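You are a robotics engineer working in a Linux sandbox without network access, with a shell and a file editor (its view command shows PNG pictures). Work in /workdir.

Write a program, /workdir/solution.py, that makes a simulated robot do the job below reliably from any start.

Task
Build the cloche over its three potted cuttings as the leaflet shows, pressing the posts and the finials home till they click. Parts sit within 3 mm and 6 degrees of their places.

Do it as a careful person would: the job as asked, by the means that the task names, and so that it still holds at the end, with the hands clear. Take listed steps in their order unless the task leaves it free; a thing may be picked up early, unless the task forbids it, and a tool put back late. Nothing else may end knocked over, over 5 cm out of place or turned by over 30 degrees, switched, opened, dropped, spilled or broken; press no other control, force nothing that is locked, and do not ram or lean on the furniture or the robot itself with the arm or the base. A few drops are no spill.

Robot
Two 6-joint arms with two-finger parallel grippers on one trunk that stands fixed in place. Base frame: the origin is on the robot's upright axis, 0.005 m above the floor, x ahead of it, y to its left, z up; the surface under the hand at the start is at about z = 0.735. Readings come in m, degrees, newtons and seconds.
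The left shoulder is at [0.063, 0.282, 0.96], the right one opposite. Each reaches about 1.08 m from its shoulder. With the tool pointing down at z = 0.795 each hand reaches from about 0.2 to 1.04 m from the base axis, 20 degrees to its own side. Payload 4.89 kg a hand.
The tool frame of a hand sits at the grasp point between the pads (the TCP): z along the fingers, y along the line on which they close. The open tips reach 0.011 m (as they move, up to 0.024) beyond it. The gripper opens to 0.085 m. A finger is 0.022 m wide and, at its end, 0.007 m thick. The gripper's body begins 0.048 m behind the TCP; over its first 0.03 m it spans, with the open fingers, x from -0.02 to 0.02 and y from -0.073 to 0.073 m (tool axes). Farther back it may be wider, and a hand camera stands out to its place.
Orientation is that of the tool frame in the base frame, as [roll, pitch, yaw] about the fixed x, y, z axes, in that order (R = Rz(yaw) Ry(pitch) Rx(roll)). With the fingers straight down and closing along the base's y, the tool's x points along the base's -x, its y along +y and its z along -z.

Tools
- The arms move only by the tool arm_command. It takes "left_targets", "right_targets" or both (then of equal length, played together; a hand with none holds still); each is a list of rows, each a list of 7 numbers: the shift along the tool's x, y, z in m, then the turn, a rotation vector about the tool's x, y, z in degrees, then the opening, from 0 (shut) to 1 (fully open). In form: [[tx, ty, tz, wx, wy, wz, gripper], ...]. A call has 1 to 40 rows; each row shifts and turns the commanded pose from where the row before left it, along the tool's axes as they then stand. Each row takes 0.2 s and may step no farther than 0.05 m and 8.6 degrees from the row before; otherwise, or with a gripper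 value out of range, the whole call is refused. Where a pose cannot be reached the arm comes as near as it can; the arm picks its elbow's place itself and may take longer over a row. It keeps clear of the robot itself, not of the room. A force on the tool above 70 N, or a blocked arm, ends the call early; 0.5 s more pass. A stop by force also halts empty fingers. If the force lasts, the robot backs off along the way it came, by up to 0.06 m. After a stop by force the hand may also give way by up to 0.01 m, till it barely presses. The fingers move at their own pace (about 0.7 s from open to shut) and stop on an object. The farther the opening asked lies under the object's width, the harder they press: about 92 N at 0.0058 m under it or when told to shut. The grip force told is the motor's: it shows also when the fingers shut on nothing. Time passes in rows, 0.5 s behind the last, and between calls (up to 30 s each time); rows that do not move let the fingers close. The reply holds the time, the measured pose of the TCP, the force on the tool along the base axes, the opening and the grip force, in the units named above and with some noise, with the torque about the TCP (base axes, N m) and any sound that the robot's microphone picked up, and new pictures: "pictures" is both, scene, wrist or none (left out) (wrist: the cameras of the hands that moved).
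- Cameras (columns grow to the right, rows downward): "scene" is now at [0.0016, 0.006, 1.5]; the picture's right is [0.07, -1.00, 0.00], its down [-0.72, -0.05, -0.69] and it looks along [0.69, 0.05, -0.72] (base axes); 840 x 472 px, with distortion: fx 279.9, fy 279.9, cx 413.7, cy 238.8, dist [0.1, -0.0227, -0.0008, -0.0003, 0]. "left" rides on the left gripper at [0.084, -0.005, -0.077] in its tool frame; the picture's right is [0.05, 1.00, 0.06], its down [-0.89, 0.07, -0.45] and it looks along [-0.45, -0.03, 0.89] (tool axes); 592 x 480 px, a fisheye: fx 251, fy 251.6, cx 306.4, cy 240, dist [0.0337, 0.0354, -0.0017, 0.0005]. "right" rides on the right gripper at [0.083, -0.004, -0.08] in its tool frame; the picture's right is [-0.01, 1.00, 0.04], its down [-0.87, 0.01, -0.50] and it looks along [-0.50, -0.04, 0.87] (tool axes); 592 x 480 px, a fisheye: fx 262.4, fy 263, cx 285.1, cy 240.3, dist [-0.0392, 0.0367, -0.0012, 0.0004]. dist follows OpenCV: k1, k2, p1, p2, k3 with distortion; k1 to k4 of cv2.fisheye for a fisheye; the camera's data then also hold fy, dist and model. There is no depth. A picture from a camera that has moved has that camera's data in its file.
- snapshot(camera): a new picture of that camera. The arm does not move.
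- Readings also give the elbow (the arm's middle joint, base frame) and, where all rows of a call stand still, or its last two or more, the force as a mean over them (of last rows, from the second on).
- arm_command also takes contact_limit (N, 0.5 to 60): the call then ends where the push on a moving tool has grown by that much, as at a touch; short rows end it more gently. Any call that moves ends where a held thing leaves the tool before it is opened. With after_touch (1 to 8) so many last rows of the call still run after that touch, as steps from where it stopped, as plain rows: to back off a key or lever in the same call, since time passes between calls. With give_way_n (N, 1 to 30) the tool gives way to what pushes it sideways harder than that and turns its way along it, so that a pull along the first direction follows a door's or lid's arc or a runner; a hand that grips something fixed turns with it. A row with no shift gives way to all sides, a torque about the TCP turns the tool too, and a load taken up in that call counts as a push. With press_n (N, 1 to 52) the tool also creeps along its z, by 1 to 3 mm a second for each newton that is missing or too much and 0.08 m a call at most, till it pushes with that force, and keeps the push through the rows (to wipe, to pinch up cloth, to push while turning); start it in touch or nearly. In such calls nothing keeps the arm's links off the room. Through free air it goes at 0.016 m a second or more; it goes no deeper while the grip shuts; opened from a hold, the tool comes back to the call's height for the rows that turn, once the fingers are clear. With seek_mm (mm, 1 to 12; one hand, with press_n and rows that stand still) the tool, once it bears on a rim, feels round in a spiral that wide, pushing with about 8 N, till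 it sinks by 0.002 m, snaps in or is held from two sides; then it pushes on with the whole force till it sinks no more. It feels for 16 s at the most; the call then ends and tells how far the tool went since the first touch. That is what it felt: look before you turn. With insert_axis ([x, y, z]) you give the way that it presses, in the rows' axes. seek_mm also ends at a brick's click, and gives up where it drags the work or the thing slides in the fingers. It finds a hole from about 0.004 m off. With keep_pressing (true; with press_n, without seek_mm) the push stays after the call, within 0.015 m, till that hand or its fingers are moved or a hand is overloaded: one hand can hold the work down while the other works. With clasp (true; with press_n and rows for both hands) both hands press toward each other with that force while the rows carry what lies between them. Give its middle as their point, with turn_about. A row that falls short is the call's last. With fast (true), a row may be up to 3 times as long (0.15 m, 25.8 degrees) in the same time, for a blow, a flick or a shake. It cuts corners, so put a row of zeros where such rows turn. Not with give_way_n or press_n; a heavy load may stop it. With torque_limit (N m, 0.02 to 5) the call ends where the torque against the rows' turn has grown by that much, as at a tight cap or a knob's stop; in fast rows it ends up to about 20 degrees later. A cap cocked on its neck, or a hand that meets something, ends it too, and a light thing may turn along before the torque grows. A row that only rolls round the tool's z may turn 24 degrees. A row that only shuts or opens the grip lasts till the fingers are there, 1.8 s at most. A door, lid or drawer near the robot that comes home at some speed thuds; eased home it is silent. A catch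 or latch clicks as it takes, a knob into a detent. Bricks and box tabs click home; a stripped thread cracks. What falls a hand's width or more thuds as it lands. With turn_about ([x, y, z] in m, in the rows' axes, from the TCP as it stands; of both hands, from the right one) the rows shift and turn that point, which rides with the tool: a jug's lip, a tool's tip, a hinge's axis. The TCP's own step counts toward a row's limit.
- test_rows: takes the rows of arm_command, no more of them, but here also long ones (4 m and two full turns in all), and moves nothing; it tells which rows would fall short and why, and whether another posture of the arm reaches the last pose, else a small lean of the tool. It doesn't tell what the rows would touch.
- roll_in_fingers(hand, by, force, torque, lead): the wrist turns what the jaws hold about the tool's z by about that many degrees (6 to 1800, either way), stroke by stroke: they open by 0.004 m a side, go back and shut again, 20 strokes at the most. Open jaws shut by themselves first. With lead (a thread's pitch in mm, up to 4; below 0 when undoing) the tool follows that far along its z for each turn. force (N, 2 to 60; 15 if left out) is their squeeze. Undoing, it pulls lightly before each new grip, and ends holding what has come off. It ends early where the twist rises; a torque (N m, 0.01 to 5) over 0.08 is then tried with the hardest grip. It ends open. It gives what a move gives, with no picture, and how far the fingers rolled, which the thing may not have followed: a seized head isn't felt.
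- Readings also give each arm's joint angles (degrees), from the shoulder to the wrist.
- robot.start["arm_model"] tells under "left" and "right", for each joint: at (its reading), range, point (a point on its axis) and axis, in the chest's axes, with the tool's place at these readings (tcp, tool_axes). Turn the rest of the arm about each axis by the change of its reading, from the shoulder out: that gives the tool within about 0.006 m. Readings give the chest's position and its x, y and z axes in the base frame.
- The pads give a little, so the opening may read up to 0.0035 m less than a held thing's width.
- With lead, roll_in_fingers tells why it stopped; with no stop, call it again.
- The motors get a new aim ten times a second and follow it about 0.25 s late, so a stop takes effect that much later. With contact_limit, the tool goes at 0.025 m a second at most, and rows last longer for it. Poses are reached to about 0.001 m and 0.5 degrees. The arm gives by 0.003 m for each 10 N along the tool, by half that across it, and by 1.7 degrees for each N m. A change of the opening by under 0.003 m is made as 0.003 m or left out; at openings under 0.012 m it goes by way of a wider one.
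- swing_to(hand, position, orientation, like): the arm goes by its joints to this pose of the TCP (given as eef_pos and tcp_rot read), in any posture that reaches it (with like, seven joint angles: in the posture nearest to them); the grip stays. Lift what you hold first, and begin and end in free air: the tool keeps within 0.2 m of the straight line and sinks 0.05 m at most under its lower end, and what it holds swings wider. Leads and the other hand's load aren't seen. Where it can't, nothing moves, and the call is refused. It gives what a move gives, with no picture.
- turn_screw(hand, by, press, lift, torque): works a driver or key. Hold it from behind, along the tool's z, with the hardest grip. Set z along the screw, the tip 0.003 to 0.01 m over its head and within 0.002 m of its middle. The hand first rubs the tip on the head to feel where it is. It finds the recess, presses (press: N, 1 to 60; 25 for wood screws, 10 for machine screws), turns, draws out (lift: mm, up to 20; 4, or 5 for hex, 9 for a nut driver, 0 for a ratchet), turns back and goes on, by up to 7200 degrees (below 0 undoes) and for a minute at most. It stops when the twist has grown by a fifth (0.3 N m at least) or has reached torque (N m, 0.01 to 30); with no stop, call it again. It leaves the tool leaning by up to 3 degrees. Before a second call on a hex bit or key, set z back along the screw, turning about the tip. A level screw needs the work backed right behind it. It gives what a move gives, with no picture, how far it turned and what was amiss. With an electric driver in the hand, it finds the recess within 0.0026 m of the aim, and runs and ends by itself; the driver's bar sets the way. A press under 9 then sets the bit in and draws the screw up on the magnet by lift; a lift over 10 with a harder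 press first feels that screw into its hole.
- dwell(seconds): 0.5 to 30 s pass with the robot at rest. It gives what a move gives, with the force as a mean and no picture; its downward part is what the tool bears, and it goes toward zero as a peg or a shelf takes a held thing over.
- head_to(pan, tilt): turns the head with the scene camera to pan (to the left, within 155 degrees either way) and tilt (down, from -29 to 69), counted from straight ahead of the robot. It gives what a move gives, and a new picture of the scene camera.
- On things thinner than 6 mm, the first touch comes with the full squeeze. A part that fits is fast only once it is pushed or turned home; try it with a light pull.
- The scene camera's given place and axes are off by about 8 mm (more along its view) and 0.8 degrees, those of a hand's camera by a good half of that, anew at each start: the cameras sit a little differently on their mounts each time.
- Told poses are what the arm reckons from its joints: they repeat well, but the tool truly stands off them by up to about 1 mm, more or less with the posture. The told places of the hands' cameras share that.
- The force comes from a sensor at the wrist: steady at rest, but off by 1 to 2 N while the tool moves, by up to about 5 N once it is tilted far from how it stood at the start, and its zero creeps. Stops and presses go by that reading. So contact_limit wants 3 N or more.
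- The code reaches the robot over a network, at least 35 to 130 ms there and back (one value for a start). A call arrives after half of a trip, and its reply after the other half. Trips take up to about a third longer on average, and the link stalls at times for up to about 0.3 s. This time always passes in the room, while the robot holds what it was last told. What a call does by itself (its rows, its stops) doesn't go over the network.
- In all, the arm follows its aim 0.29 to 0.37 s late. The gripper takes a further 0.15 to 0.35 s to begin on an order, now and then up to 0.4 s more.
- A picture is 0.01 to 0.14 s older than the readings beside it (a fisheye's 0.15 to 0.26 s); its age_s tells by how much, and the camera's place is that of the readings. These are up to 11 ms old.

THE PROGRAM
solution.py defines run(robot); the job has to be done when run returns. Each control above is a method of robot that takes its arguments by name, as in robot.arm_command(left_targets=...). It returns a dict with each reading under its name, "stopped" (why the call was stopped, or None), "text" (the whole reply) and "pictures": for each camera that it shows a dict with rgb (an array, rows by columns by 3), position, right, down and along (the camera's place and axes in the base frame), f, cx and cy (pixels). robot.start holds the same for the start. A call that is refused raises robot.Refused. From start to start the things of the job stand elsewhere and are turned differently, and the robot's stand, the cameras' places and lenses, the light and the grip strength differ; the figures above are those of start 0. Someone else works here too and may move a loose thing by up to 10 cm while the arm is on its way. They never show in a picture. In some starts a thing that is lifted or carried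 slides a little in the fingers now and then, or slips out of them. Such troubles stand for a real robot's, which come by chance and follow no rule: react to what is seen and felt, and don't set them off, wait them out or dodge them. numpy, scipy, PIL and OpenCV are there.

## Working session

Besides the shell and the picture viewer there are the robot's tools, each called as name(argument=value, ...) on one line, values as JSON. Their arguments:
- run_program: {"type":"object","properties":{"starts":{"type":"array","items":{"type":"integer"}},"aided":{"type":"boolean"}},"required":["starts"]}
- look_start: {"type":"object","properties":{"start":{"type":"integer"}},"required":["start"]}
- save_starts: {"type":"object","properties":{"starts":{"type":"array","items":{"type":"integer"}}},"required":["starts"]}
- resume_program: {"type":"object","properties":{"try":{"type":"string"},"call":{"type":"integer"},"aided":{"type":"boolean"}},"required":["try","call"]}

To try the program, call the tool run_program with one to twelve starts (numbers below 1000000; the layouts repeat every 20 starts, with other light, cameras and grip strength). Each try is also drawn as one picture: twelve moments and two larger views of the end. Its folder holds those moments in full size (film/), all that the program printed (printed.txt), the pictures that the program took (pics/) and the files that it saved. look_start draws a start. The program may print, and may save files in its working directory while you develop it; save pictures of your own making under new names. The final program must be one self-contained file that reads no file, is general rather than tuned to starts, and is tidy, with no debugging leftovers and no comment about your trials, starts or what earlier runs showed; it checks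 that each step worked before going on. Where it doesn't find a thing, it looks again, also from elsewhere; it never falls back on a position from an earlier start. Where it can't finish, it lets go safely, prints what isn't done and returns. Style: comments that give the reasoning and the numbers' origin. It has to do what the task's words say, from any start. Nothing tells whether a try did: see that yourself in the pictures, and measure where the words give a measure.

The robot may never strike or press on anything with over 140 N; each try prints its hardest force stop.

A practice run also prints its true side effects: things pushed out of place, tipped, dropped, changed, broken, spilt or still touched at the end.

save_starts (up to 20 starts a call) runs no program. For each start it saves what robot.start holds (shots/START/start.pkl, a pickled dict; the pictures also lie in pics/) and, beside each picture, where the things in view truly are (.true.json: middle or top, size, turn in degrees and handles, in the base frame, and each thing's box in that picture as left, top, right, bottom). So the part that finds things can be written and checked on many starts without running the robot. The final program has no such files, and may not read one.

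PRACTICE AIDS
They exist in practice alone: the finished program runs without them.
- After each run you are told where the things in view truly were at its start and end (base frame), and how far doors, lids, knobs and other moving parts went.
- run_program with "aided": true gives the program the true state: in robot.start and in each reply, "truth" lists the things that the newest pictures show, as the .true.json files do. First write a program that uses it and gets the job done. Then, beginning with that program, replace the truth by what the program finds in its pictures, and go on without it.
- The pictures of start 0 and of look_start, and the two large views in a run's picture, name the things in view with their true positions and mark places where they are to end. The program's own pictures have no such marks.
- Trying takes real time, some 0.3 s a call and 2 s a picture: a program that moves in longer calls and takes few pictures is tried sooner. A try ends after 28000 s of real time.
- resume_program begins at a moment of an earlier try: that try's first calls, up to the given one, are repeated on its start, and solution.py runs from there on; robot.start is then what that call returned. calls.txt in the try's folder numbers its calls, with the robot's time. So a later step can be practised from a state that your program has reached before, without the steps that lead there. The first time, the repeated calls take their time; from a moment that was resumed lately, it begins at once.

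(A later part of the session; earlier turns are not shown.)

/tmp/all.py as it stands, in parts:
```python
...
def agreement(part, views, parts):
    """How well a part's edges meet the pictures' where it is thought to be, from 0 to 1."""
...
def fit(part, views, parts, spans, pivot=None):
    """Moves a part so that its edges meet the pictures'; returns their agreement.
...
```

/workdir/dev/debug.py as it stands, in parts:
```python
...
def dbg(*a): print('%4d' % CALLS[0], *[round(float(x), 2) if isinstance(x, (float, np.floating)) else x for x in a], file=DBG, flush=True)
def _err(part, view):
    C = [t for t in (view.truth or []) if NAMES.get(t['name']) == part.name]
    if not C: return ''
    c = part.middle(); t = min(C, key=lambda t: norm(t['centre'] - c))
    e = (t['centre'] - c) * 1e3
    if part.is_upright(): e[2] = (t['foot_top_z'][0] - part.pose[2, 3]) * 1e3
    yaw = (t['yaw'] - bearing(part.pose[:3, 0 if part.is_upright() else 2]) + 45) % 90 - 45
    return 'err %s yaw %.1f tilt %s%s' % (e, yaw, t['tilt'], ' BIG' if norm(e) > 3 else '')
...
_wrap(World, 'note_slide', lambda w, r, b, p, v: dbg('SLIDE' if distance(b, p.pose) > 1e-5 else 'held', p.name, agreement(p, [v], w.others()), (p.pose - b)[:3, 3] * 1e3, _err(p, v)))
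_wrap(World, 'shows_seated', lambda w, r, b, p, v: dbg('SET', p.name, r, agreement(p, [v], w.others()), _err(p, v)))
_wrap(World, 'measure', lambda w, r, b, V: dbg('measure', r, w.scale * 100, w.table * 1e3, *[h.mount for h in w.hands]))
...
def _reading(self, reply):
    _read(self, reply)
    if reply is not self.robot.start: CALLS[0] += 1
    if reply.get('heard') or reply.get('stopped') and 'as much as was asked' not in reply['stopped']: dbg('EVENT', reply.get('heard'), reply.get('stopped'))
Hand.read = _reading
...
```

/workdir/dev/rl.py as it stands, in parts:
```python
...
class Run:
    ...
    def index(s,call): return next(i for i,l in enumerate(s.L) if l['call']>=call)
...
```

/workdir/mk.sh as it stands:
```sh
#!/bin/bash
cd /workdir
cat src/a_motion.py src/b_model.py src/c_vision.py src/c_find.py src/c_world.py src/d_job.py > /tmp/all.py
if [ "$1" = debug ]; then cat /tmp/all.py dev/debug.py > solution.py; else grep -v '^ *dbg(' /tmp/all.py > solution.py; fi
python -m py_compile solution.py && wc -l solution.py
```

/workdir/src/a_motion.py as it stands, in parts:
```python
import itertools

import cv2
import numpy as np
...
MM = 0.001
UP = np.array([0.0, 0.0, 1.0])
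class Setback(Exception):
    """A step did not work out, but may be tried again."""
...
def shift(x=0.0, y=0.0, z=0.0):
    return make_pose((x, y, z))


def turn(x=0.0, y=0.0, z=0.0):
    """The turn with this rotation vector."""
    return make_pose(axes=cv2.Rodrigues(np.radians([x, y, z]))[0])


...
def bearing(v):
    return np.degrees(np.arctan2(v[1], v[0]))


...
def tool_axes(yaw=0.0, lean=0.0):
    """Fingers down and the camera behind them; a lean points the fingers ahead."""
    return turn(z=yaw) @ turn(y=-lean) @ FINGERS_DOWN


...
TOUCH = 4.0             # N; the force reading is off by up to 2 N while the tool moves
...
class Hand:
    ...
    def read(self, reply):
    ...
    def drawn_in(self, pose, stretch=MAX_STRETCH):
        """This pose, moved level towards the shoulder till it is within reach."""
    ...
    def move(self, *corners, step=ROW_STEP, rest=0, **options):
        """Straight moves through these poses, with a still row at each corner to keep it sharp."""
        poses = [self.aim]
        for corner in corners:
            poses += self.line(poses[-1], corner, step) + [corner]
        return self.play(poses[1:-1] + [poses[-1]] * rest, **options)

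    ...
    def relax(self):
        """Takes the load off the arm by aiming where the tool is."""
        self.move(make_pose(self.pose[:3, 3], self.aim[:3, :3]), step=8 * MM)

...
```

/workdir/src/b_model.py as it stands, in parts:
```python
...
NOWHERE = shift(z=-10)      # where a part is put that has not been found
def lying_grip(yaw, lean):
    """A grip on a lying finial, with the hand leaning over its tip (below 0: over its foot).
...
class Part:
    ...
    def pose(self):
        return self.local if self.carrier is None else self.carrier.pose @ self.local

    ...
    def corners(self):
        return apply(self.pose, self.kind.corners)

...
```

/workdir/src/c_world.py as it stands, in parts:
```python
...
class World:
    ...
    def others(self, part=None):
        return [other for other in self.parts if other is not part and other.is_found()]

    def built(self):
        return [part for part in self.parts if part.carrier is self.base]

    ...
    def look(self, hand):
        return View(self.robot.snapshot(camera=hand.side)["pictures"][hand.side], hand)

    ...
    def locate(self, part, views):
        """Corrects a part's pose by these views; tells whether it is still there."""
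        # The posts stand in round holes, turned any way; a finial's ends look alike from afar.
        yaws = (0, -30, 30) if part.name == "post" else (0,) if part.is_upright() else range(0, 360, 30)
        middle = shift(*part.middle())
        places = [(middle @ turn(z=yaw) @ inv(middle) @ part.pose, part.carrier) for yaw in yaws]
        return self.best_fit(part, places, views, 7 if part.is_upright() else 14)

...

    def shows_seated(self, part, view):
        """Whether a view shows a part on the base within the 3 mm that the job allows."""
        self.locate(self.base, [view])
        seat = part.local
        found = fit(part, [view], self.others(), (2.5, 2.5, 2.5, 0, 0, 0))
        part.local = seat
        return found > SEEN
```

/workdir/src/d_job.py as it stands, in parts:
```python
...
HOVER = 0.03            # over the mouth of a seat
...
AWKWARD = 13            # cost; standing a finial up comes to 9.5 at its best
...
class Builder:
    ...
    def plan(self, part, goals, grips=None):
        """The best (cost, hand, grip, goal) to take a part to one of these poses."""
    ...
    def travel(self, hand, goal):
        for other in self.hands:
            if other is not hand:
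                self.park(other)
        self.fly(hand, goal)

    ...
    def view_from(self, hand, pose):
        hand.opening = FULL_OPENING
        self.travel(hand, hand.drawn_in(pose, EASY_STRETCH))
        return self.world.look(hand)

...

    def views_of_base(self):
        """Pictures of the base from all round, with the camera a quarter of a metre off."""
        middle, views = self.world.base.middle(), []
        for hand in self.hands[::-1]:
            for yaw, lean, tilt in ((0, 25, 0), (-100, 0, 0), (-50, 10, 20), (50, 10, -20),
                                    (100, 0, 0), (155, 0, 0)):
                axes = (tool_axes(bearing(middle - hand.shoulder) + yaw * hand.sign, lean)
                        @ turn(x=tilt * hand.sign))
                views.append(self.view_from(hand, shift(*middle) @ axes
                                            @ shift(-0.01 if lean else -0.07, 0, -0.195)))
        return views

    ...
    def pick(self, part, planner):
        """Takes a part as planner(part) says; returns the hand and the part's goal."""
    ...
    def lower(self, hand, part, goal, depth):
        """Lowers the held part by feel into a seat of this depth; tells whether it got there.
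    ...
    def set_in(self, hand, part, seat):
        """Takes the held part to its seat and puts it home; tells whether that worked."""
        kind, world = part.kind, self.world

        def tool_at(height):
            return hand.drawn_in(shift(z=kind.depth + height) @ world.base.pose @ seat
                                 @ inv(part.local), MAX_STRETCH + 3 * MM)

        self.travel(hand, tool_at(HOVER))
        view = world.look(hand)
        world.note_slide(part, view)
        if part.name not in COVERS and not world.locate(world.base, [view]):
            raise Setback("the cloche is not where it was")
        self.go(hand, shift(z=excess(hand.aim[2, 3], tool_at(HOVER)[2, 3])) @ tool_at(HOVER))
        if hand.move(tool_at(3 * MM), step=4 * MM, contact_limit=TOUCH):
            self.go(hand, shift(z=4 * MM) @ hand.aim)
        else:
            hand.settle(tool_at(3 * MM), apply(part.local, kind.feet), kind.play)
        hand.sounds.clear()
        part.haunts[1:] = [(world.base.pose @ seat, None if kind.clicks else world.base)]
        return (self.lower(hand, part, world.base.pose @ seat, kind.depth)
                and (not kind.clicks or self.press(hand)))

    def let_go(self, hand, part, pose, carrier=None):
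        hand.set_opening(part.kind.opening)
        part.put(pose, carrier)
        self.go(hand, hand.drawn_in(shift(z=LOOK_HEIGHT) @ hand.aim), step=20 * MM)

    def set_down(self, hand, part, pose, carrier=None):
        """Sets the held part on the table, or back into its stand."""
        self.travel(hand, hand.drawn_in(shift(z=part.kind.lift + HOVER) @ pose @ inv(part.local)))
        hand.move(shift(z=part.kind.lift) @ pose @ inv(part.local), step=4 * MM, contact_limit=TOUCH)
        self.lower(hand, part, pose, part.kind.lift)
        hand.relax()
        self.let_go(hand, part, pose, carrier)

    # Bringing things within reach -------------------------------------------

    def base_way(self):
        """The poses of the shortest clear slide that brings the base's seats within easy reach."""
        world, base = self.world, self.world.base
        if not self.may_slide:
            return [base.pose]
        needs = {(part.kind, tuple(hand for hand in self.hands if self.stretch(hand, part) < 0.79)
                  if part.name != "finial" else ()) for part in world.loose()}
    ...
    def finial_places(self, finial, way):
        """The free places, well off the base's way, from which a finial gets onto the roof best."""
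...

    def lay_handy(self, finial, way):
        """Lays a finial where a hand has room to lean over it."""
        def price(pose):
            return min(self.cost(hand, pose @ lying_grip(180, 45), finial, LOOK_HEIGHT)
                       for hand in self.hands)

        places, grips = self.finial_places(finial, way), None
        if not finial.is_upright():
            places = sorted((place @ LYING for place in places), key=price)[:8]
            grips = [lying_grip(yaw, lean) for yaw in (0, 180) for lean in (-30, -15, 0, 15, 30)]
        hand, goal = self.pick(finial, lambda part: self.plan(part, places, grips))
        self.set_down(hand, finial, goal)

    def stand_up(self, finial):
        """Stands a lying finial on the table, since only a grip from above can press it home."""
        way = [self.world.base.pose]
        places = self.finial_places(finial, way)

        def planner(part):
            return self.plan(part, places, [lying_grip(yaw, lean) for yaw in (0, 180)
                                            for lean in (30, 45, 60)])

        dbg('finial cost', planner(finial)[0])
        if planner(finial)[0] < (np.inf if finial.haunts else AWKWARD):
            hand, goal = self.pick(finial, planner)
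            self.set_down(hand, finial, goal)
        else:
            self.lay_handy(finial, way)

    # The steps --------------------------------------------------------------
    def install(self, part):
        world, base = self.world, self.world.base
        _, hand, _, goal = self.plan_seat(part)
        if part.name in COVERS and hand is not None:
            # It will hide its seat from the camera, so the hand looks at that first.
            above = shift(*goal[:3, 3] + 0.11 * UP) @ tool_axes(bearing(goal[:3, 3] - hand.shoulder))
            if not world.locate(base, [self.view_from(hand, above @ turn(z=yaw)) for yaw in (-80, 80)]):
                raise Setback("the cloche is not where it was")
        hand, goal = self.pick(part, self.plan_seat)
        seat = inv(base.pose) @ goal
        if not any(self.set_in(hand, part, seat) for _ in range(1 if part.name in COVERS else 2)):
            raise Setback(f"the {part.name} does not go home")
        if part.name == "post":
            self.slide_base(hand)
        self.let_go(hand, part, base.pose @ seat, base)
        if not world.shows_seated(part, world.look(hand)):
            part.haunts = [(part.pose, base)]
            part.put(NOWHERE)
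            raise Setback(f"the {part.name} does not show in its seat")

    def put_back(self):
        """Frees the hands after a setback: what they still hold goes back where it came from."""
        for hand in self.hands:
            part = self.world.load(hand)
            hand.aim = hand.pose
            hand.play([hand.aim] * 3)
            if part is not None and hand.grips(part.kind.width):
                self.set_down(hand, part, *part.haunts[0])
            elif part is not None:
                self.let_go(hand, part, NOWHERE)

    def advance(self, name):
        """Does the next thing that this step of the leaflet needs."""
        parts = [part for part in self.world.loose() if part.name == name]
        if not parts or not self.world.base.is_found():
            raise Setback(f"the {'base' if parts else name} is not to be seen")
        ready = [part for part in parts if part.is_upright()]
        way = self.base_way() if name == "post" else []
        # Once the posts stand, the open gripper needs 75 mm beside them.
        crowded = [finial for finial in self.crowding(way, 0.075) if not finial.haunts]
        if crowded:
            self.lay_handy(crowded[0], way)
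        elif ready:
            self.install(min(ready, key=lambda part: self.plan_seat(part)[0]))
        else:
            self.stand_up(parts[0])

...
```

View /workdir/start0/pics/000_scene.png

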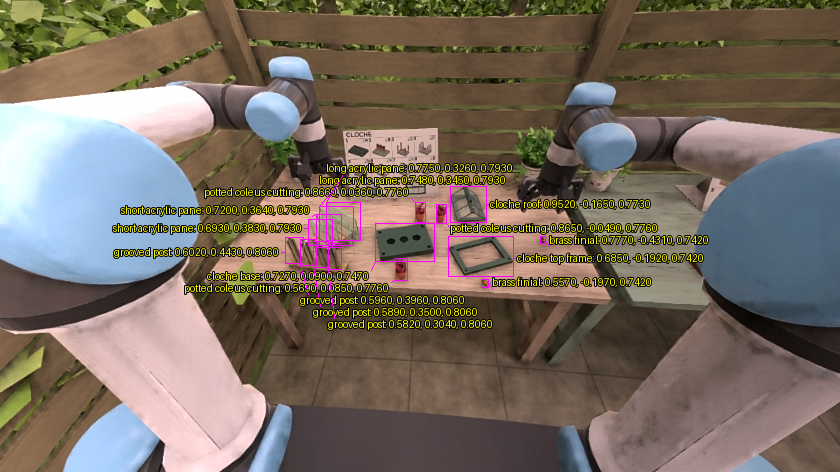

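```bash
cd /workdir && python - <<'EOF'
import re
p='src/d_job.py'; s=open(p).read()
old=s[s.index('    def set_down(self'):s.index('    # Bringing things within reach')]
new='''    def bring_down(self, hand, part, pose):
        """Takes the held part down to the table or into its stand; tells whether it got there."""
        self.travel(hand, hand.drawn_in(shift(z=part.kind.lift + HOVER) @ pose @ inv(part.local)))
        hand.move(shift(z=part.kind.lift) @ pose @ inv(part.local), step=4 * MM, contact_limit=TOUCH)
        is_down = self.lower(hand, part, pose, part.kind.lift)
        hand.relax()
        return is_down

'''
s=s.replace(old,new)
s=s.replace('''    def lay_handy(self, finial, way):''','''    def move_finial(self, finial, places, grips):
        hand, goal = self.pick(finial, lambda part: self.plan(part, places, grips))
        if not self.bring_down(hand, finial, goal):
            raise Setback("the finial does not come down on the table")
        self.let_go(hand, finial, goal)

    def lay_handy(self, finial, way):''')
s=s.replace('''        hand, goal = self.pick(finial, lambda part: self.plan(part, places, grips))
        self.set_down(hand, finial, goal)

    def stand_up''','''        self.move_finial(finial, places, grips)

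    def stand_up''')
old=s[s.index('        places = self.finial_places(finial, way)\n\n        def planner'):s.index('        else:\n            self.lay_handy(finial, way)')]
new='''        places = self.finial_places(finial, way)
        grips = [lying_grip(yaw, lean) for yaw in (0, 180) for lean in (30, 45, 60)]
        dbg('finial cost', self.plan(finial, places, grips)[0])
        if self.plan(finial, places, grips)[0] < (np.inf if finial.haunts else AWKWARD):
            self.move_finial(finial, places, grips)
'''
s=s.replace(old,new)
old=s[s.index('            if part is not None and hand.grips(part.kind.width):\n                self.set_down'):s.index('    def advance(self')]
new='''            if part is not None and hand.grips(part.kind.width):
                self.bring_down(hand, part, part.haunts[0][0])
                self.let_go(hand, part, *part.haunts[0])
            elif part is not None:
                self.let_go(hand, part, NOWHERE)

'''
s=s.replace(old,new)
old=s[s.index('            above = shift(*goal[:3, 3] + 0.11'):s.index('                raise Setback("the cloche is not where it was")\n        hand, goal = self.pick')]
new='''            if not world.locate(base, self.views_over(hand, goal[:3, 3])):
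'''
s=s.replace(old,new)
s=s.replace('''    def views_of_base(self):''','''    def views_over(self, hand, place):
        """Two close pictures of a place, with the camera on either side of it."""
        above = shift(*place + 0.11 * UP) @ tool_axes(bearing(place - hand.shoulder))
        return [self.view_from(hand, above @ turn(z=yaw)) for yaw in (-80, 80)]

    def views_of_base(self):''')
s=s.replace('''        if not world.shows_seated(part, world.look(hand)):
''','''        top = np.r_[part.pose[:2, 3], max(other.corners()[:, 2].max() for other in world.built())]
        if not (world.shows_seated(part, [world.look(hand)])
                or world.shows_seated(part, self.views_over(hand, top))):
''')
open(p,'w').write(s)
p='src/c_world.py'; s=open(p).read()
s=s.replace('''    def shows_seated(self, part, view):
        """Whether a view shows a part on the base within the 3 mm that the job allows."""
        self.locate(self.base, [view])
        seat = part.local
        found = fit(part, [view], self''','''    def shows_seated(self, part, views):
        """Whether these views show a part on the base within the 3 mm that the job allows."""
        self.locate(self.base, views)
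        seat = part.local
        found = fit(part, views, self''')
open(p,'w').write(s)
p='dev/debug.py'; s=open(p).read()
s=s.replace("lambda w, r, b, p, v: dbg('SET', p.name, r, agreement(p, [v], w.others()), _err(p, v)))","lambda w, r, b, p, V: dbg('SET', p.name, r, agreement(p, V, w.others()), _err(p, V[0])))")
s=s.replace("'as much as was asked' not in reply['stopped']: dbg","'as much as was asked' not in reply['stopped'].replace('by as much as','as much as'): dbg")
open(p,'w').write(s)
p='src/a_motion.py'; s=open(p).read()
s=s.replace('import itertools\n\n','')
open(p,'w').write(s)
EOF
grep -n itertools src/*; grep -n "EVENT" dev/debug.py; ./mk.sh debug
cat > dev/sumrun.sh <<'EOF'
#!/bin/bash
for d in /workdir/runs/$1_start*; do echo "== $d $(tail -1 $d/calls.txt | cut -c1-40)"; grep -E "SETBACK|SLIDE|BIG|MISSING|OFFSET|STAND|SET .* False|locate .* False|EVENT" $d/dbg.txt | grep -v "EVENT snap None" | grep -v "as much as was asked" | cut -c1-170; echo "wiggles: $(grep -c wiggle $d/dbg.txt) bears: $(grep -c bear $d/dbg.txt) snaps: $(grep -c 'EVENT snap' $d/dbg.txt)"; tail -1 $d/printed.txt; done
EOF
chmod +x dev/sumrun.sh
```

```text
47:    if reply.get('heard') or reply.get('stopped') and 'as much as was asked' not in reply['stopped'].replace('by as much as','as much as'): dbg('EVENT', reply.get('heard'), reply.get('stopped'))
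1596 solution.py
```

run_program(starts=[22,23,24,25,26,27,28,30], aided=true)

```text
start 22: the program ran to its end; ended at 1346 s after 768 calls; force stops 0; side effects: none; picture: runs/015_start22/film.png
truly, at the start (base frame, m): cloche base middle [0.69, 0.075, 0.746], turned -70.0 degrees; potted coleus cutting middle [0.527, 0.167, 0.777], turned 39.0 degrees; potted coleus cutting middle [0.815, 0.054, 0.777], turned -98.0 degrees; potted coleus cutting middle [0.517, 0.091, 0.777], turned -38.0 degrees; short acrylic pane middle [0.667, 0.284, 0.794], turned 109.0 degrees; short acrylic pane middle [0.7, 0.296, 0.794], turned 109.0 degrees; long acrylic pane middle [0.733, 0.307, 0.794], turned 109.0 degrees; long acrylic pane middle [0.766, 0.318, 0.794], turned 109.0 degrees; cloche top frame middle [0.643, -0.184, 0.74], turned -81.0 degrees; cloche roof middle [0.84, -0.139, 0.773], turned -95.0 degrees; grooved post middle [0.509, 0.387, 0.807], turned 41.0 degrees; grooved post middle [0.51, 0.339, 0.807], turned -1.0 degrees; grooved post middle [0.512, 0.29, 0.807], turned -85.0 degrees; grooved post middle [0.513, 0.242, 0.807], turned -47.0 degrees; brass finial middle [0.784, -0.329, 0.741], turned -61.0 degrees; brass finial middle [0.633, -0.393, 0.741], turned 85.0 degrees
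truly, at the end (base frame, m): cloche base middle [0.691, 0.075, 0.746], turned -70.0 degrees; potted coleus cutting middle [0.675, 0.122, 0.784], turned -105.0 degrees; potted coleus cutting middle [0.691, 0.074, 0.784], turned 161.0 degrees; potted coleus cutting middle [0.708, 0.027, 0.784], turned -137.0 degrees; short acrylic pane middle [0.72, -0.008, 0.811], turned -160.0 degrees; short acrylic pane middle [0.661, 0.157, 0.811], turned -160.0 degrees; long acrylic pane middle [0.745, 0.094, 0.811], turned 110.0 degrees; long acrylic pane middle [0.636, 0.054, 0.811], turned 110.0 degrees; cloche top frame middle [0.691, 0.074, 0.872], turned 110.0 degrees; cloche roof middle [0.69, 0.073, 0.912], turned -70.0 degrees; grooved post middle [0.716, 0.177, 0.81], turned 21.0 degrees; grooved post middle [0.776, 0.013, 0.81], turned -69.0 degrees; grooved post middle [0.606, 0.137, 0.81], turned 21.0 degrees; grooved post middle [0.666, -0.027, 0.81], turned -69.0 degrees; brass finial middle [0.717, 0.0, 0.947], turned 134.0 degrees; brass finial middle [0.664, 0.145, 0.947], turned 146.0 degrees
Setback: the finial does not go home.
Setback: the finial does not come down on the table.
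Setback: the finial does not go home.
Setback: the finial does not go home.
The cloche is built.

start 23: the program ran to its end; ended at 958 s after 513 calls; force stops 0; side effects: none; picture: runs/015_start23/film.png
truly, at the start (base frame, m): cloche base middle [0.702, 0.115, 0.749], turned -87.0 degrees; potted coleus cutting middle [0.513, 0.02, 0.779], turned -155.0 degrees; potted coleus cutting middle [0.485, 0.122, 0.779], turned -5.0 degrees; potted coleus cutting middle [0.491, -0.345, 0.779], turned 63.0 degrees; short acrylic pane middle [0.562, 0.32, 0.797], turned 118.0 degrees; short acrylic pane middle [0.593, 0.337, 0.797], turned 118.0 degrees; long acrylic pane middle [0.624, 0.354, 0.797], turned 118.0 degrees; long acrylic pane middle [0.655, 0.37, 0.797], turned 118.0 degrees; cloche top frame middle [0.535, -0.168, 0.743], turned -92.0 degrees; cloche roof middle [0.706, -0.213, 0.776], turned -106.0 degrees; grooved post middle [0.419, 0.384, 0.81], turned -47.0 degrees; grooved post middle [0.429, 0.336, 0.81], turned -134.0 degrees; grooved post middle [0.439, 0.288, 0.81], turned 82.0 degrees; grooved post middle [0.449, 0.24, 0.81], turned -116.0 degrees; brass finial middle [0.437, -0.21, 0.744], turned -108.0 degrees; brass finial middle [0.587, -0.323, 0.744], turned -16.0 degrees
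truly, at the end (base frame, m): cloche base middle [0.702, 0.116, 0.749], turned -87.0 degrees; potted coleus cutting middle [0.703, 0.116, 0.787], turned -62.0 degrees; potted coleus cutting middle [0.7, 0.167, 0.787], turned -91.0 degrees; potted coleus cutting middle [0.705, 0.065, 0.787], turned 156.0 degrees; short acrylic pane middle [0.697, 0.204, 0.814], turned -177.0 degrees; short acrylic pane middle [0.708, 0.028, 0.814], turned -177.0 degrees; long acrylic pane middle [0.761, 0.119, 0.814], turned 93.0 degrees; long acrylic pane middle [0.643, 0.112, 0.814], turned 93.0 degrees; cloche top frame middle [0.702, 0.116, 0.876], turned -87.0 degrees; cloche roof middle [0.702, 0.117, 0.916], turned -87.0 degrees; grooved post middle [0.766, 0.031, 0.813], turned 3.0 degrees; grooved post middle [0.756, 0.207, 0.813], turned -177.0 degrees; grooved post middle [0.639, 0.201, 0.813], turned 3.0 degrees; grooved post middle [0.648, 0.025, 0.813], turned -177.0 degrees; brass finial middle [0.437, -0.21, 0.744], turned -108.0 degrees; brass finial middle [0.706, 0.038, 0.951], turned 91.0 degrees
Setback: the fingers met something on their way to the frame.
Setback: no hand can take the finial to its place.
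Setback: no hand can take the finial to its place.
Setback: no hand can take the finial to its place.
Setback: no hand can take the finial to its place.
Setback: no hand can take the finial to its place.
Setback: no hand can take the finial to its place.
Giving up: no hand can take the finial to its place.
Not built in: finial.

start 24: the program ran to its end; ended at 895 s after 501 calls; force stops 0; side effects: none; picture: runs/015_start24/film.png
truly, at the start (base frame, m): cloche base middle [0.823, -0.025, 0.745], turned 10.0 degrees; potted coleus cutting middle [0.648, 0.059, 0.775], turned -119.0 degrees; potted coleus cutting middle [0.617, -0.034, 0.775], turned -80.0 degrees; potted coleus cutting middle [0.609, -0.09, 0.775], turned 45.0 degrees; short acrylic pane middle [0.929, -0.38, 0.792], turned -103.0 degrees; short acrylic pane middle [0.895, -0.372, 0.792], turned -103.0 degrees; long acrylic pane middle [0.862, -0.364, 0.792], turned -103.0 degrees; long acrylic pane middle [0.829, -0.356, 0.792], turned -103.0 degrees; cloche top frame middle [0.7, -0.271, 0.74], turned -106.0 degrees; cloche roof middle [0.891, 0.193, 0.771], turned 88.0 degrees; grooved post middle [0.632, 0.298, 0.805], turned 114.0 degrees; grooved post middle [0.65, 0.254, 0.805], turned 32.0 degrees; grooved post middle [0.667, 0.21, 0.805], turned 131.0 degrees; grooved post middle [0.685, 0.166, 0.805], turned 80.0 degrees; brass finial middle [0.636, -0.495, 0.74], turned 88.0 degrees; brass finial middle [0.715, -0.429, 0.74], turned -80.0 degrees
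truly, at the end (base frame, m): cloche base middle [0.735, -0.063, 0.745], turned -1.0 degrees; potted coleus cutting middle [0.687, -0.062, 0.783], turned -120.0 degrees; potted coleus cutting middle [0.735, -0.062, 0.783], turned 174.0 degrees; potted coleus cutting middle [0.784, -0.063, 0.783], turned 43.0 degrees; short acrylic pane middle [0.82, -0.064, 0.809], turned -91.0 degrees; short acrylic pane middle [0.649, -0.061, 0.809], turned -91.0 degrees; long acrylic pane middle [0.736, -0.006, 0.809], turned 179.0 degrees; long acrylic pane middle [0.733, -0.12, 0.809], turned 179.0 degrees; cloche top frame middle [0.735, -0.063, 0.869], turned 179.0 degrees; cloche roof middle [0.736, -0.064, 0.907], turned 179.0 degrees; grooved post middle [0.651, -0.004, 0.808], turned 179.0 degrees; grooved post middle [0.648, -0.118, 0.808], turned 88.0 degrees; grooved post middle [0.821, -0.007, 0.808], turned 88.0 degrees; grooved post middle [0.819, -0.121, 0.808], turned -1.0 degrees; brass finial middle [0.66, -0.062, 0.941], turned 153.0 degrees; brass finial middle [0.812, -0.066, 0.941], turned -2.0 degrees
Setback: the right arm was stopped: stopped in row 25 (right hand): the held thing left the tool; the commanded pose is now the measured one.
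Setback: no hand can take the finial to its place.
Setback: no hand can take the finial to its place.
The cloche is built.

start 25: the program ran to its end; ended at 841 s after 464 calls; force stops 0; side effects: none; picture: runs/015_start25/film.png
truly, at the start (base frame, m): cloche base middle [0.651, 0.129, 0.751], turned 4.0 degrees; potted coleus cutting middle [0.484, 0.111, 0.782], turned -85.0 degrees; potted coleus cutting middle [0.839, 0.043, 0.782], turned 114.0 degrees; potted coleus cutting middle [0.672, -0.04, 0.782], turned 47.0 degrees; short acrylic pane middle [0.668, 0.364, 0.799], turned 100.0 degrees; short acrylic pane middle [0.702, 0.37, 0.799], turned 100.0 degrees; long acrylic pane middle [0.737, 0.376, 0.799], turned 100.0 degrees; long acrylic pane middle [0.772, 0.382, 0.799], turned 100.0 degrees; cloche top frame middle [0.556, -0.173, 0.745], turned -88.0 degrees; cloche roof middle [0.817, -0.202, 0.778], turned 100.0 degrees; grooved post middle [0.533, 0.444, 0.813], turned 113.0 degrees; grooved post middle [0.533, 0.395, 0.813], turned -38.0 degrees; grooved post middle [0.532, 0.346, 0.813], turned -165.0 degrees; grooved post middle [0.532, 0.298, 0.813], turned 34.0 degrees; brass finial middle [0.559, -0.35, 0.746], turned -28.0 degrees; brass finial middle [0.659, -0.122, 0.746], turned -146.0 degrees
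truly, at the end (base frame, m): cloche base middle [0.651, 0.13, 0.751], turned 3.0 degrees; potted coleus cutting middle [0.601, 0.128, 0.789], turned -82.0 degrees; potted coleus cutting middle [0.701, 0.133, 0.789], turned 132.0 degrees; potted coleus cutting middle [0.651, 0.131, 0.789], turned 50.0 degrees; short acrylic pane middle [0.563, 0.125, 0.817], turned 94.0 degrees; short acrylic pane middle [0.739, 0.135, 0.817], turned 94.0 degrees; long acrylic pane middle [0.648, 0.189, 0.817], turned -176.0 degrees; long acrylic pane middle [0.655, 0.072, 0.817], turned -177.0 degrees; cloche top frame middle [0.651, 0.131, 0.878], turned 3.0 degrees; cloche roof middle [0.652, 0.13, 0.918], turned -177.0 degrees; grooved post middle [0.567, 0.067, 0.816], turned -177.0 degrees; grooved post middle [0.742, 0.077, 0.816], turned -86.0 degrees; grooved post middle [0.735, 0.194, 0.816], turned -86.0 degrees; grooved post middle [0.56, 0.184, 0.816], turned 3.0 degrees; brass finial middle [0.559, -0.35, 0.746], turned -28.0 degrees; brass finial middle [0.659, -0.122, 0.746], turned -146.0 degrees
Setback: no hand can take the finial to its place.
Setback: no hand can take the finial to its place.
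Setback: no hand can take the finial to its place.
Setback: no hand can take the finial to its place.
Setback: no hand can take the finial to its place.
Setback: no hand can take the finial to its place.
Giving up: no hand can take the finial to its place.
Not built in: finial, finial.

start 26: the program ran to its end; ended at 790 s after 443 calls; force stops 0; side effects: none; picture: runs/015_start26/film.png
truly, at the start (base frame, m): cloche base middle [0.635, 0.025, 0.754], turned -75.0 degrees; potted coleus cutting middle [0.495, 0.114, 0.783], turned 47.0 degrees; potted coleus cutting middle [0.487, -0.03, 0.783], turned -75.0 degrees; potted coleus cutting middle [0.762, -0.122, 0.783], turned -23.0 degrees; short acrylic pane middle [0.602, 0.253, 0.8], turned 106.0 degrees; short acrylic pane middle [0.634, 0.262, 0.8], turned 106.0 degrees; long acrylic pane middle [0.667, 0.271, 0.8], turned 106.0 degrees; long acrylic pane middle [0.699, 0.28, 0.8], turned 106.0 degrees; cloche top frame middle [0.564, -0.253, 0.749], turned -82.0 degrees; cloche roof middle [0.793, -0.247, 0.78], turned -177.0 degrees; grooved post middle [0.48, 0.363, 0.813], turned 145.0 degrees; grooved post middle [0.501, 0.321, 0.813], turned 135.0 degrees; grooved post middle [0.521, 0.279, 0.813], turned -73.0 degrees; grooved post middle [0.542, 0.237, 0.813], turned 10.0 degrees; brass finial middle [0.69, -0.468, 0.75], turned -19.0 degrees; brass finial middle [0.609, -0.393, 0.75], turned -108.0 degrees
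truly, at the end (base frame, m): cloche base middle [0.635, 0.025, 0.754], turned -75.0 degrees; potted coleus cutting middle [0.623, 0.072, 0.791], turned 18.0 degrees; potted coleus cutting middle [0.648, -0.022, 0.791], turned -120.0 degrees; potted coleus cutting middle [0.635, 0.024, 0.791], turned 81.0 degrees; short acrylic pane middle [0.657, -0.056, 0.817], turned -165.0 degrees; short acrylic pane middle [0.613, 0.105, 0.817], turned -165.0 degrees; long acrylic pane middle [0.689, 0.038, 0.817], turned 105.0 degrees; long acrylic pane middle [0.582, 0.01, 0.817], turned 105.0 degrees; cloche top frame middle [0.635, 0.024, 0.875], turned -75.0 degrees; cloche roof middle [0.636, 0.024, 0.913], turned -75.0 degrees; grooved post middle [0.667, 0.12, 0.816], turned 106.0 degrees; grooved post middle [0.711, -0.042, 0.816], turned -165.0 degrees; grooved post middle [0.559, 0.091, 0.816], turned 15.0 degrees; grooved post middle [0.603, -0.071, 0.816], turned 15.0 degrees; brass finial middle [0.655, -0.048, 0.947], turned -73.0 degrees; brass finial middle [0.617, 0.096, 0.947], turned 117.0 degrees
The cloche is built.

start 27: the program ran to its end; ended at 801 s after 399 calls; force stops 0; side effects: none; picture: runs/015_start27/film.png
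truly, at the start (base frame, m): cloche base middle [0.661, -0.076, 0.747], turned -99.0 degrees; potted coleus cutting middle [0.798, 0.094, 0.778], turned 125.0 degrees; potted coleus cutting middle [0.487, -0.081, 0.778], turned 114.0 degrees; potted coleus cutting middle [0.622, 0.104, 0.778], turned 10.0 degrees; short acrylic pane middle [0.666, 0.199, 0.795], turned 71.0 degrees; short acrylic pane middle [0.699, 0.187, 0.795], turned 71.0 degrees; long acrylic pane middle [0.733, 0.176, 0.795], turned 71.0 degrees; long acrylic pane middle [0.766, 0.165, 0.795], turned 71.0 degrees; cloche top frame middle [0.56, -0.332, 0.742], turned -84.0 degrees; cloche roof middle [0.733, -0.341, 0.774], turned -87.0 degrees; grooved post middle [0.555, 0.169, 0.809], turned 172.0 degrees; grooved post middle [0.548, 0.121, 0.809], turned -53.0 degrees; grooved post middle [0.541, 0.072, 0.809], turned 93.0 degrees; grooved post middle [0.535, 0.024, 0.809], turned -86.0 degrees; brass finial middle [0.478, -0.518, 0.743], turned -128.0 degrees; brass finial middle [0.601, -0.49, 0.743], turned -3.0 degrees
truly, at the end (base frame, m): cloche base middle [0.661, -0.076, 0.747], turned -99.0 degrees; potted coleus cutting middle [0.796, 0.095, 0.778], turned 125.0 degrees; potted coleus cutting middle [0.653, -0.125, 0.786], turned 0.0 degrees; potted coleus cutting middle [0.669, -0.027, 0.786], turned 141.0 degrees; short acrylic pane middle [0.666, 0.199, 0.795], turned 71.0 degrees; short acrylic pane middle [0.699, 0.187, 0.795], turned 71.0 degrees; long acrylic pane middle [0.733, 0.176, 0.795], turned 71.0 degrees; long acrylic pane middle [0.766, 0.165, 0.795], turned 71.0 degrees; cloche top frame middle [0.56, -0.332, 0.742], turned -84.0 degrees; cloche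 roof middle [0.733, -0.341, 0.774], turned -87.0 degrees; grooved post middle [0.555, 0.169, 0.809], turned 172.0 degrees; grooved post middle [0.548, 0.121, 0.809], turned -53.0 degrees; grooved post middle [0.541, 0.072, 0.809], turned 93.0 degrees; grooved post middle [0.535, 0.024, 0.809], turned -86.0 degrees; brass finial middle [0.478, -0.518, 0.743], turned -128.0 degrees; brass finial middle [0.601, -0.49, 0.743], turned -3.0 degrees
Setback: the left arm was stopped: stopped in row 2 (left hand): the held thing left the tool; the commanded pose is now the measured one.
Setback: the left arm was stopped: stopped in row 3 (left hand): the held thing left the tool; the commanded pose is now the measured one.
Setback: the left arm was stopped: stopped in row 3 (left hand): the held thing left the tool; the commanded pose is now the measured one.
Setback: the pot is not to be seen.
Setback: the left arm was stopped: stopped in row 3 (left hand): the held thing left the tool; the commanded pose is now the measured one.
Setback: the pot is not where it was.
Setback: the pot is not to be seen.
Setback: the left arm was stopped: stopped in row 1 (left hand): the held thing left the tool; the commanded pose is now the measured one.
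Setback: the pot is not where it was.
Giving up: the pot is not where it was.
Not built in: pot, post, post, post, post, short pane, short pane, long pane, long pane, frame, roof, finial, finial.

start 28: the program ran to its end; ended at 825 s after 447 calls; force stops 0; side effects: none; picture: runs/015_start28/film.png
truly, at the start (base frame, m): cloche base middle [0.703, 0.064, 0.762], turned -95.0 degrees; potted coleus cutting middle [0.71, 0.484, 0.792], turned -76.0 degrees; potted coleus cutting middle [0.567, 0.004, 0.792], turned -133.0 degrees; potted coleus cutting middle [0.583, -0.35, 0.792], turned -106.0 degrees; short acrylic pane middle [0.716, 0.3, 0.809], turned 71.0 degrees; short acrylic pane middle [0.749, 0.288, 0.809], turned 71.0 degrees; long acrylic pane middle [0.781, 0.277, 0.809], turned 71.0 degrees; long acrylic pane middle [0.814, 0.265, 0.809], turned 71.0 degrees; cloche top frame middle [0.599, -0.197, 0.756], turned -104.0 degrees; cloche roof middle [0.776, -0.264, 0.788], turned 44.0 degrees; grooved post middle [0.603, 0.365, 0.823], turned -137.0 degrees; grooved post middle [0.601, 0.317, 0.823], turned 125.0 degrees; grooved post middle [0.599, 0.268, 0.823], turned 178.0 degrees; grooved post middle [0.596, 0.22, 0.823], turned 55.0 degrees; brass finial middle [0.519, -0.327, 0.757], turned 80.0 degrees; brass finial middle [0.843, 0.031, 0.757], turned -163.0 degrees
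truly, at the end (base frame, m): cloche base middle [0.702, 0.065, 0.762], turned -95.0 degrees; potted coleus cutting middle [0.701, 0.065, 0.8], turned -170.0 degrees; potted coleus cutting middle [0.705, 0.114, 0.8], turned 133.0 degrees; potted coleus cutting middle [0.697, 0.014, 0.8], turned 143.0 degrees; short acrylic pane middle [0.71, 0.151, 0.827], turned -5.0 degrees; short acrylic pane middle [0.695, -0.023, 0.827], turned -5.0 degrees; long acrylic pane middle [0.76, 0.059, 0.827], turned -95.0 degrees; long acrylic pane middle [0.644, 0.069, 0.827], turned -95.0 degrees; cloche top frame middle [0.702, 0.065, 0.888], turned -95.0 degrees; cloche roof middle [0.703, 0.064, 0.927], turned 85.0 degrees; grooved post middle [0.767, 0.147, 0.826], turned 86.0 degrees; grooved post middle [0.752, -0.027, 0.826], turned 176.0 degrees; grooved post middle [0.651, 0.157, 0.826], turned 85.0 degrees; grooved post middle [0.636, -0.017, 0.826], turned 85.0 degrees; brass finial middle [0.71, 0.141, 0.962], turned -36.0 degrees; brass finial middle [0.697, -0.013, 0.962], turned 95.0 degrees
The cloche is built.

start 30: the program ran to its end; ended at 897 s after 477 calls; force stops 0; side effects: none; picture: runs/015_start30/film.png
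truly, at the start (base frame, m): cloche base middle [0.795, 0.021, 0.744], turned 98.0 degrees; potted coleus cutting middle [0.583, 0.101, 0.775], turned 119.0 degrees; potted coleus cutting middle [0.59, -0.084, 0.775], turned -66.0 degrees; potted coleus cutting middle [0.576, 0.016, 0.775], turned 131.0 degrees; short acrylic pane middle [0.774, 0.269, 0.792], turned 79.0 degrees; short acrylic pane middle [0.809, 0.262, 0.792], turned 79.0 degrees; long acrylic pane middle [0.843, 0.255, 0.792], turned 79.0 degrees; long acrylic pane middle [0.878, 0.248, 0.792], turned 79.0 degrees; cloche top frame middle [0.624, -0.236, 0.738], turned -85.0 degrees; cloche roof middle [0.84, -0.227, 0.771], turned 161.0 degrees; grooved post middle [0.591, 0.344, 0.806], turned -173.0 degrees; grooved post middle [0.591, 0.295, 0.806], turned 164.0 degrees; grooved post middle [0.591, 0.246, 0.806], turned -67.0 degrees; grooved post middle [0.591, 0.197, 0.806], turned 110.0 degrees; brass finial middle [0.779, -0.447, 0.739], turned -155.0 degrees; brass finial middle [0.634, -0.382, 0.739], turned 126.0 degrees
truly, at the end (base frame, m): cloche base middle [0.737, 0.04, 0.744], turned 98.0 degrees; potted coleus cutting middle [0.737, 0.041, 0.783], turned 23.0 degrees; potted coleus cutting middle [0.745, -0.009, 0.783], turned -42.0 degrees; potted coleus cutting middle [0.73, 0.091, 0.783], turned 35.0 degrees; short acrylic pane middle [0.724, 0.128, 0.81], turned 8.0 degrees; short acrylic pane middle [0.749, -0.047, 0.81], turned 8.0 degrees; long acrylic pane middle [0.679, 0.032, 0.81], turned -82.0 degrees; long acrylic pane middle [0.795, 0.049, 0.81], turned -82.0 degrees; cloche top frame middle [0.737, 0.04, 0.872], turned -82.0 degrees; cloche roof middle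 [0.737, 0.041, 0.912], turned -82.0 degrees; grooved post middle [0.666, 0.12, 0.809], turned 9.0 degrees; grooved post middle [0.808, -0.039, 0.809], turned 98.0 degrees; grooved post middle [0.783, 0.136, 0.809], turned 9.0 degrees; grooved post middle [0.691, -0.056, 0.809], turned -172.0 degrees; brass finial middle [0.725, 0.118, 0.947], turned -21.0 degrees; brass finial middle [0.748, -0.037, 0.947], turned 114.0 degrees
Setback: the finial is not where it was.
The cloche is built.
```

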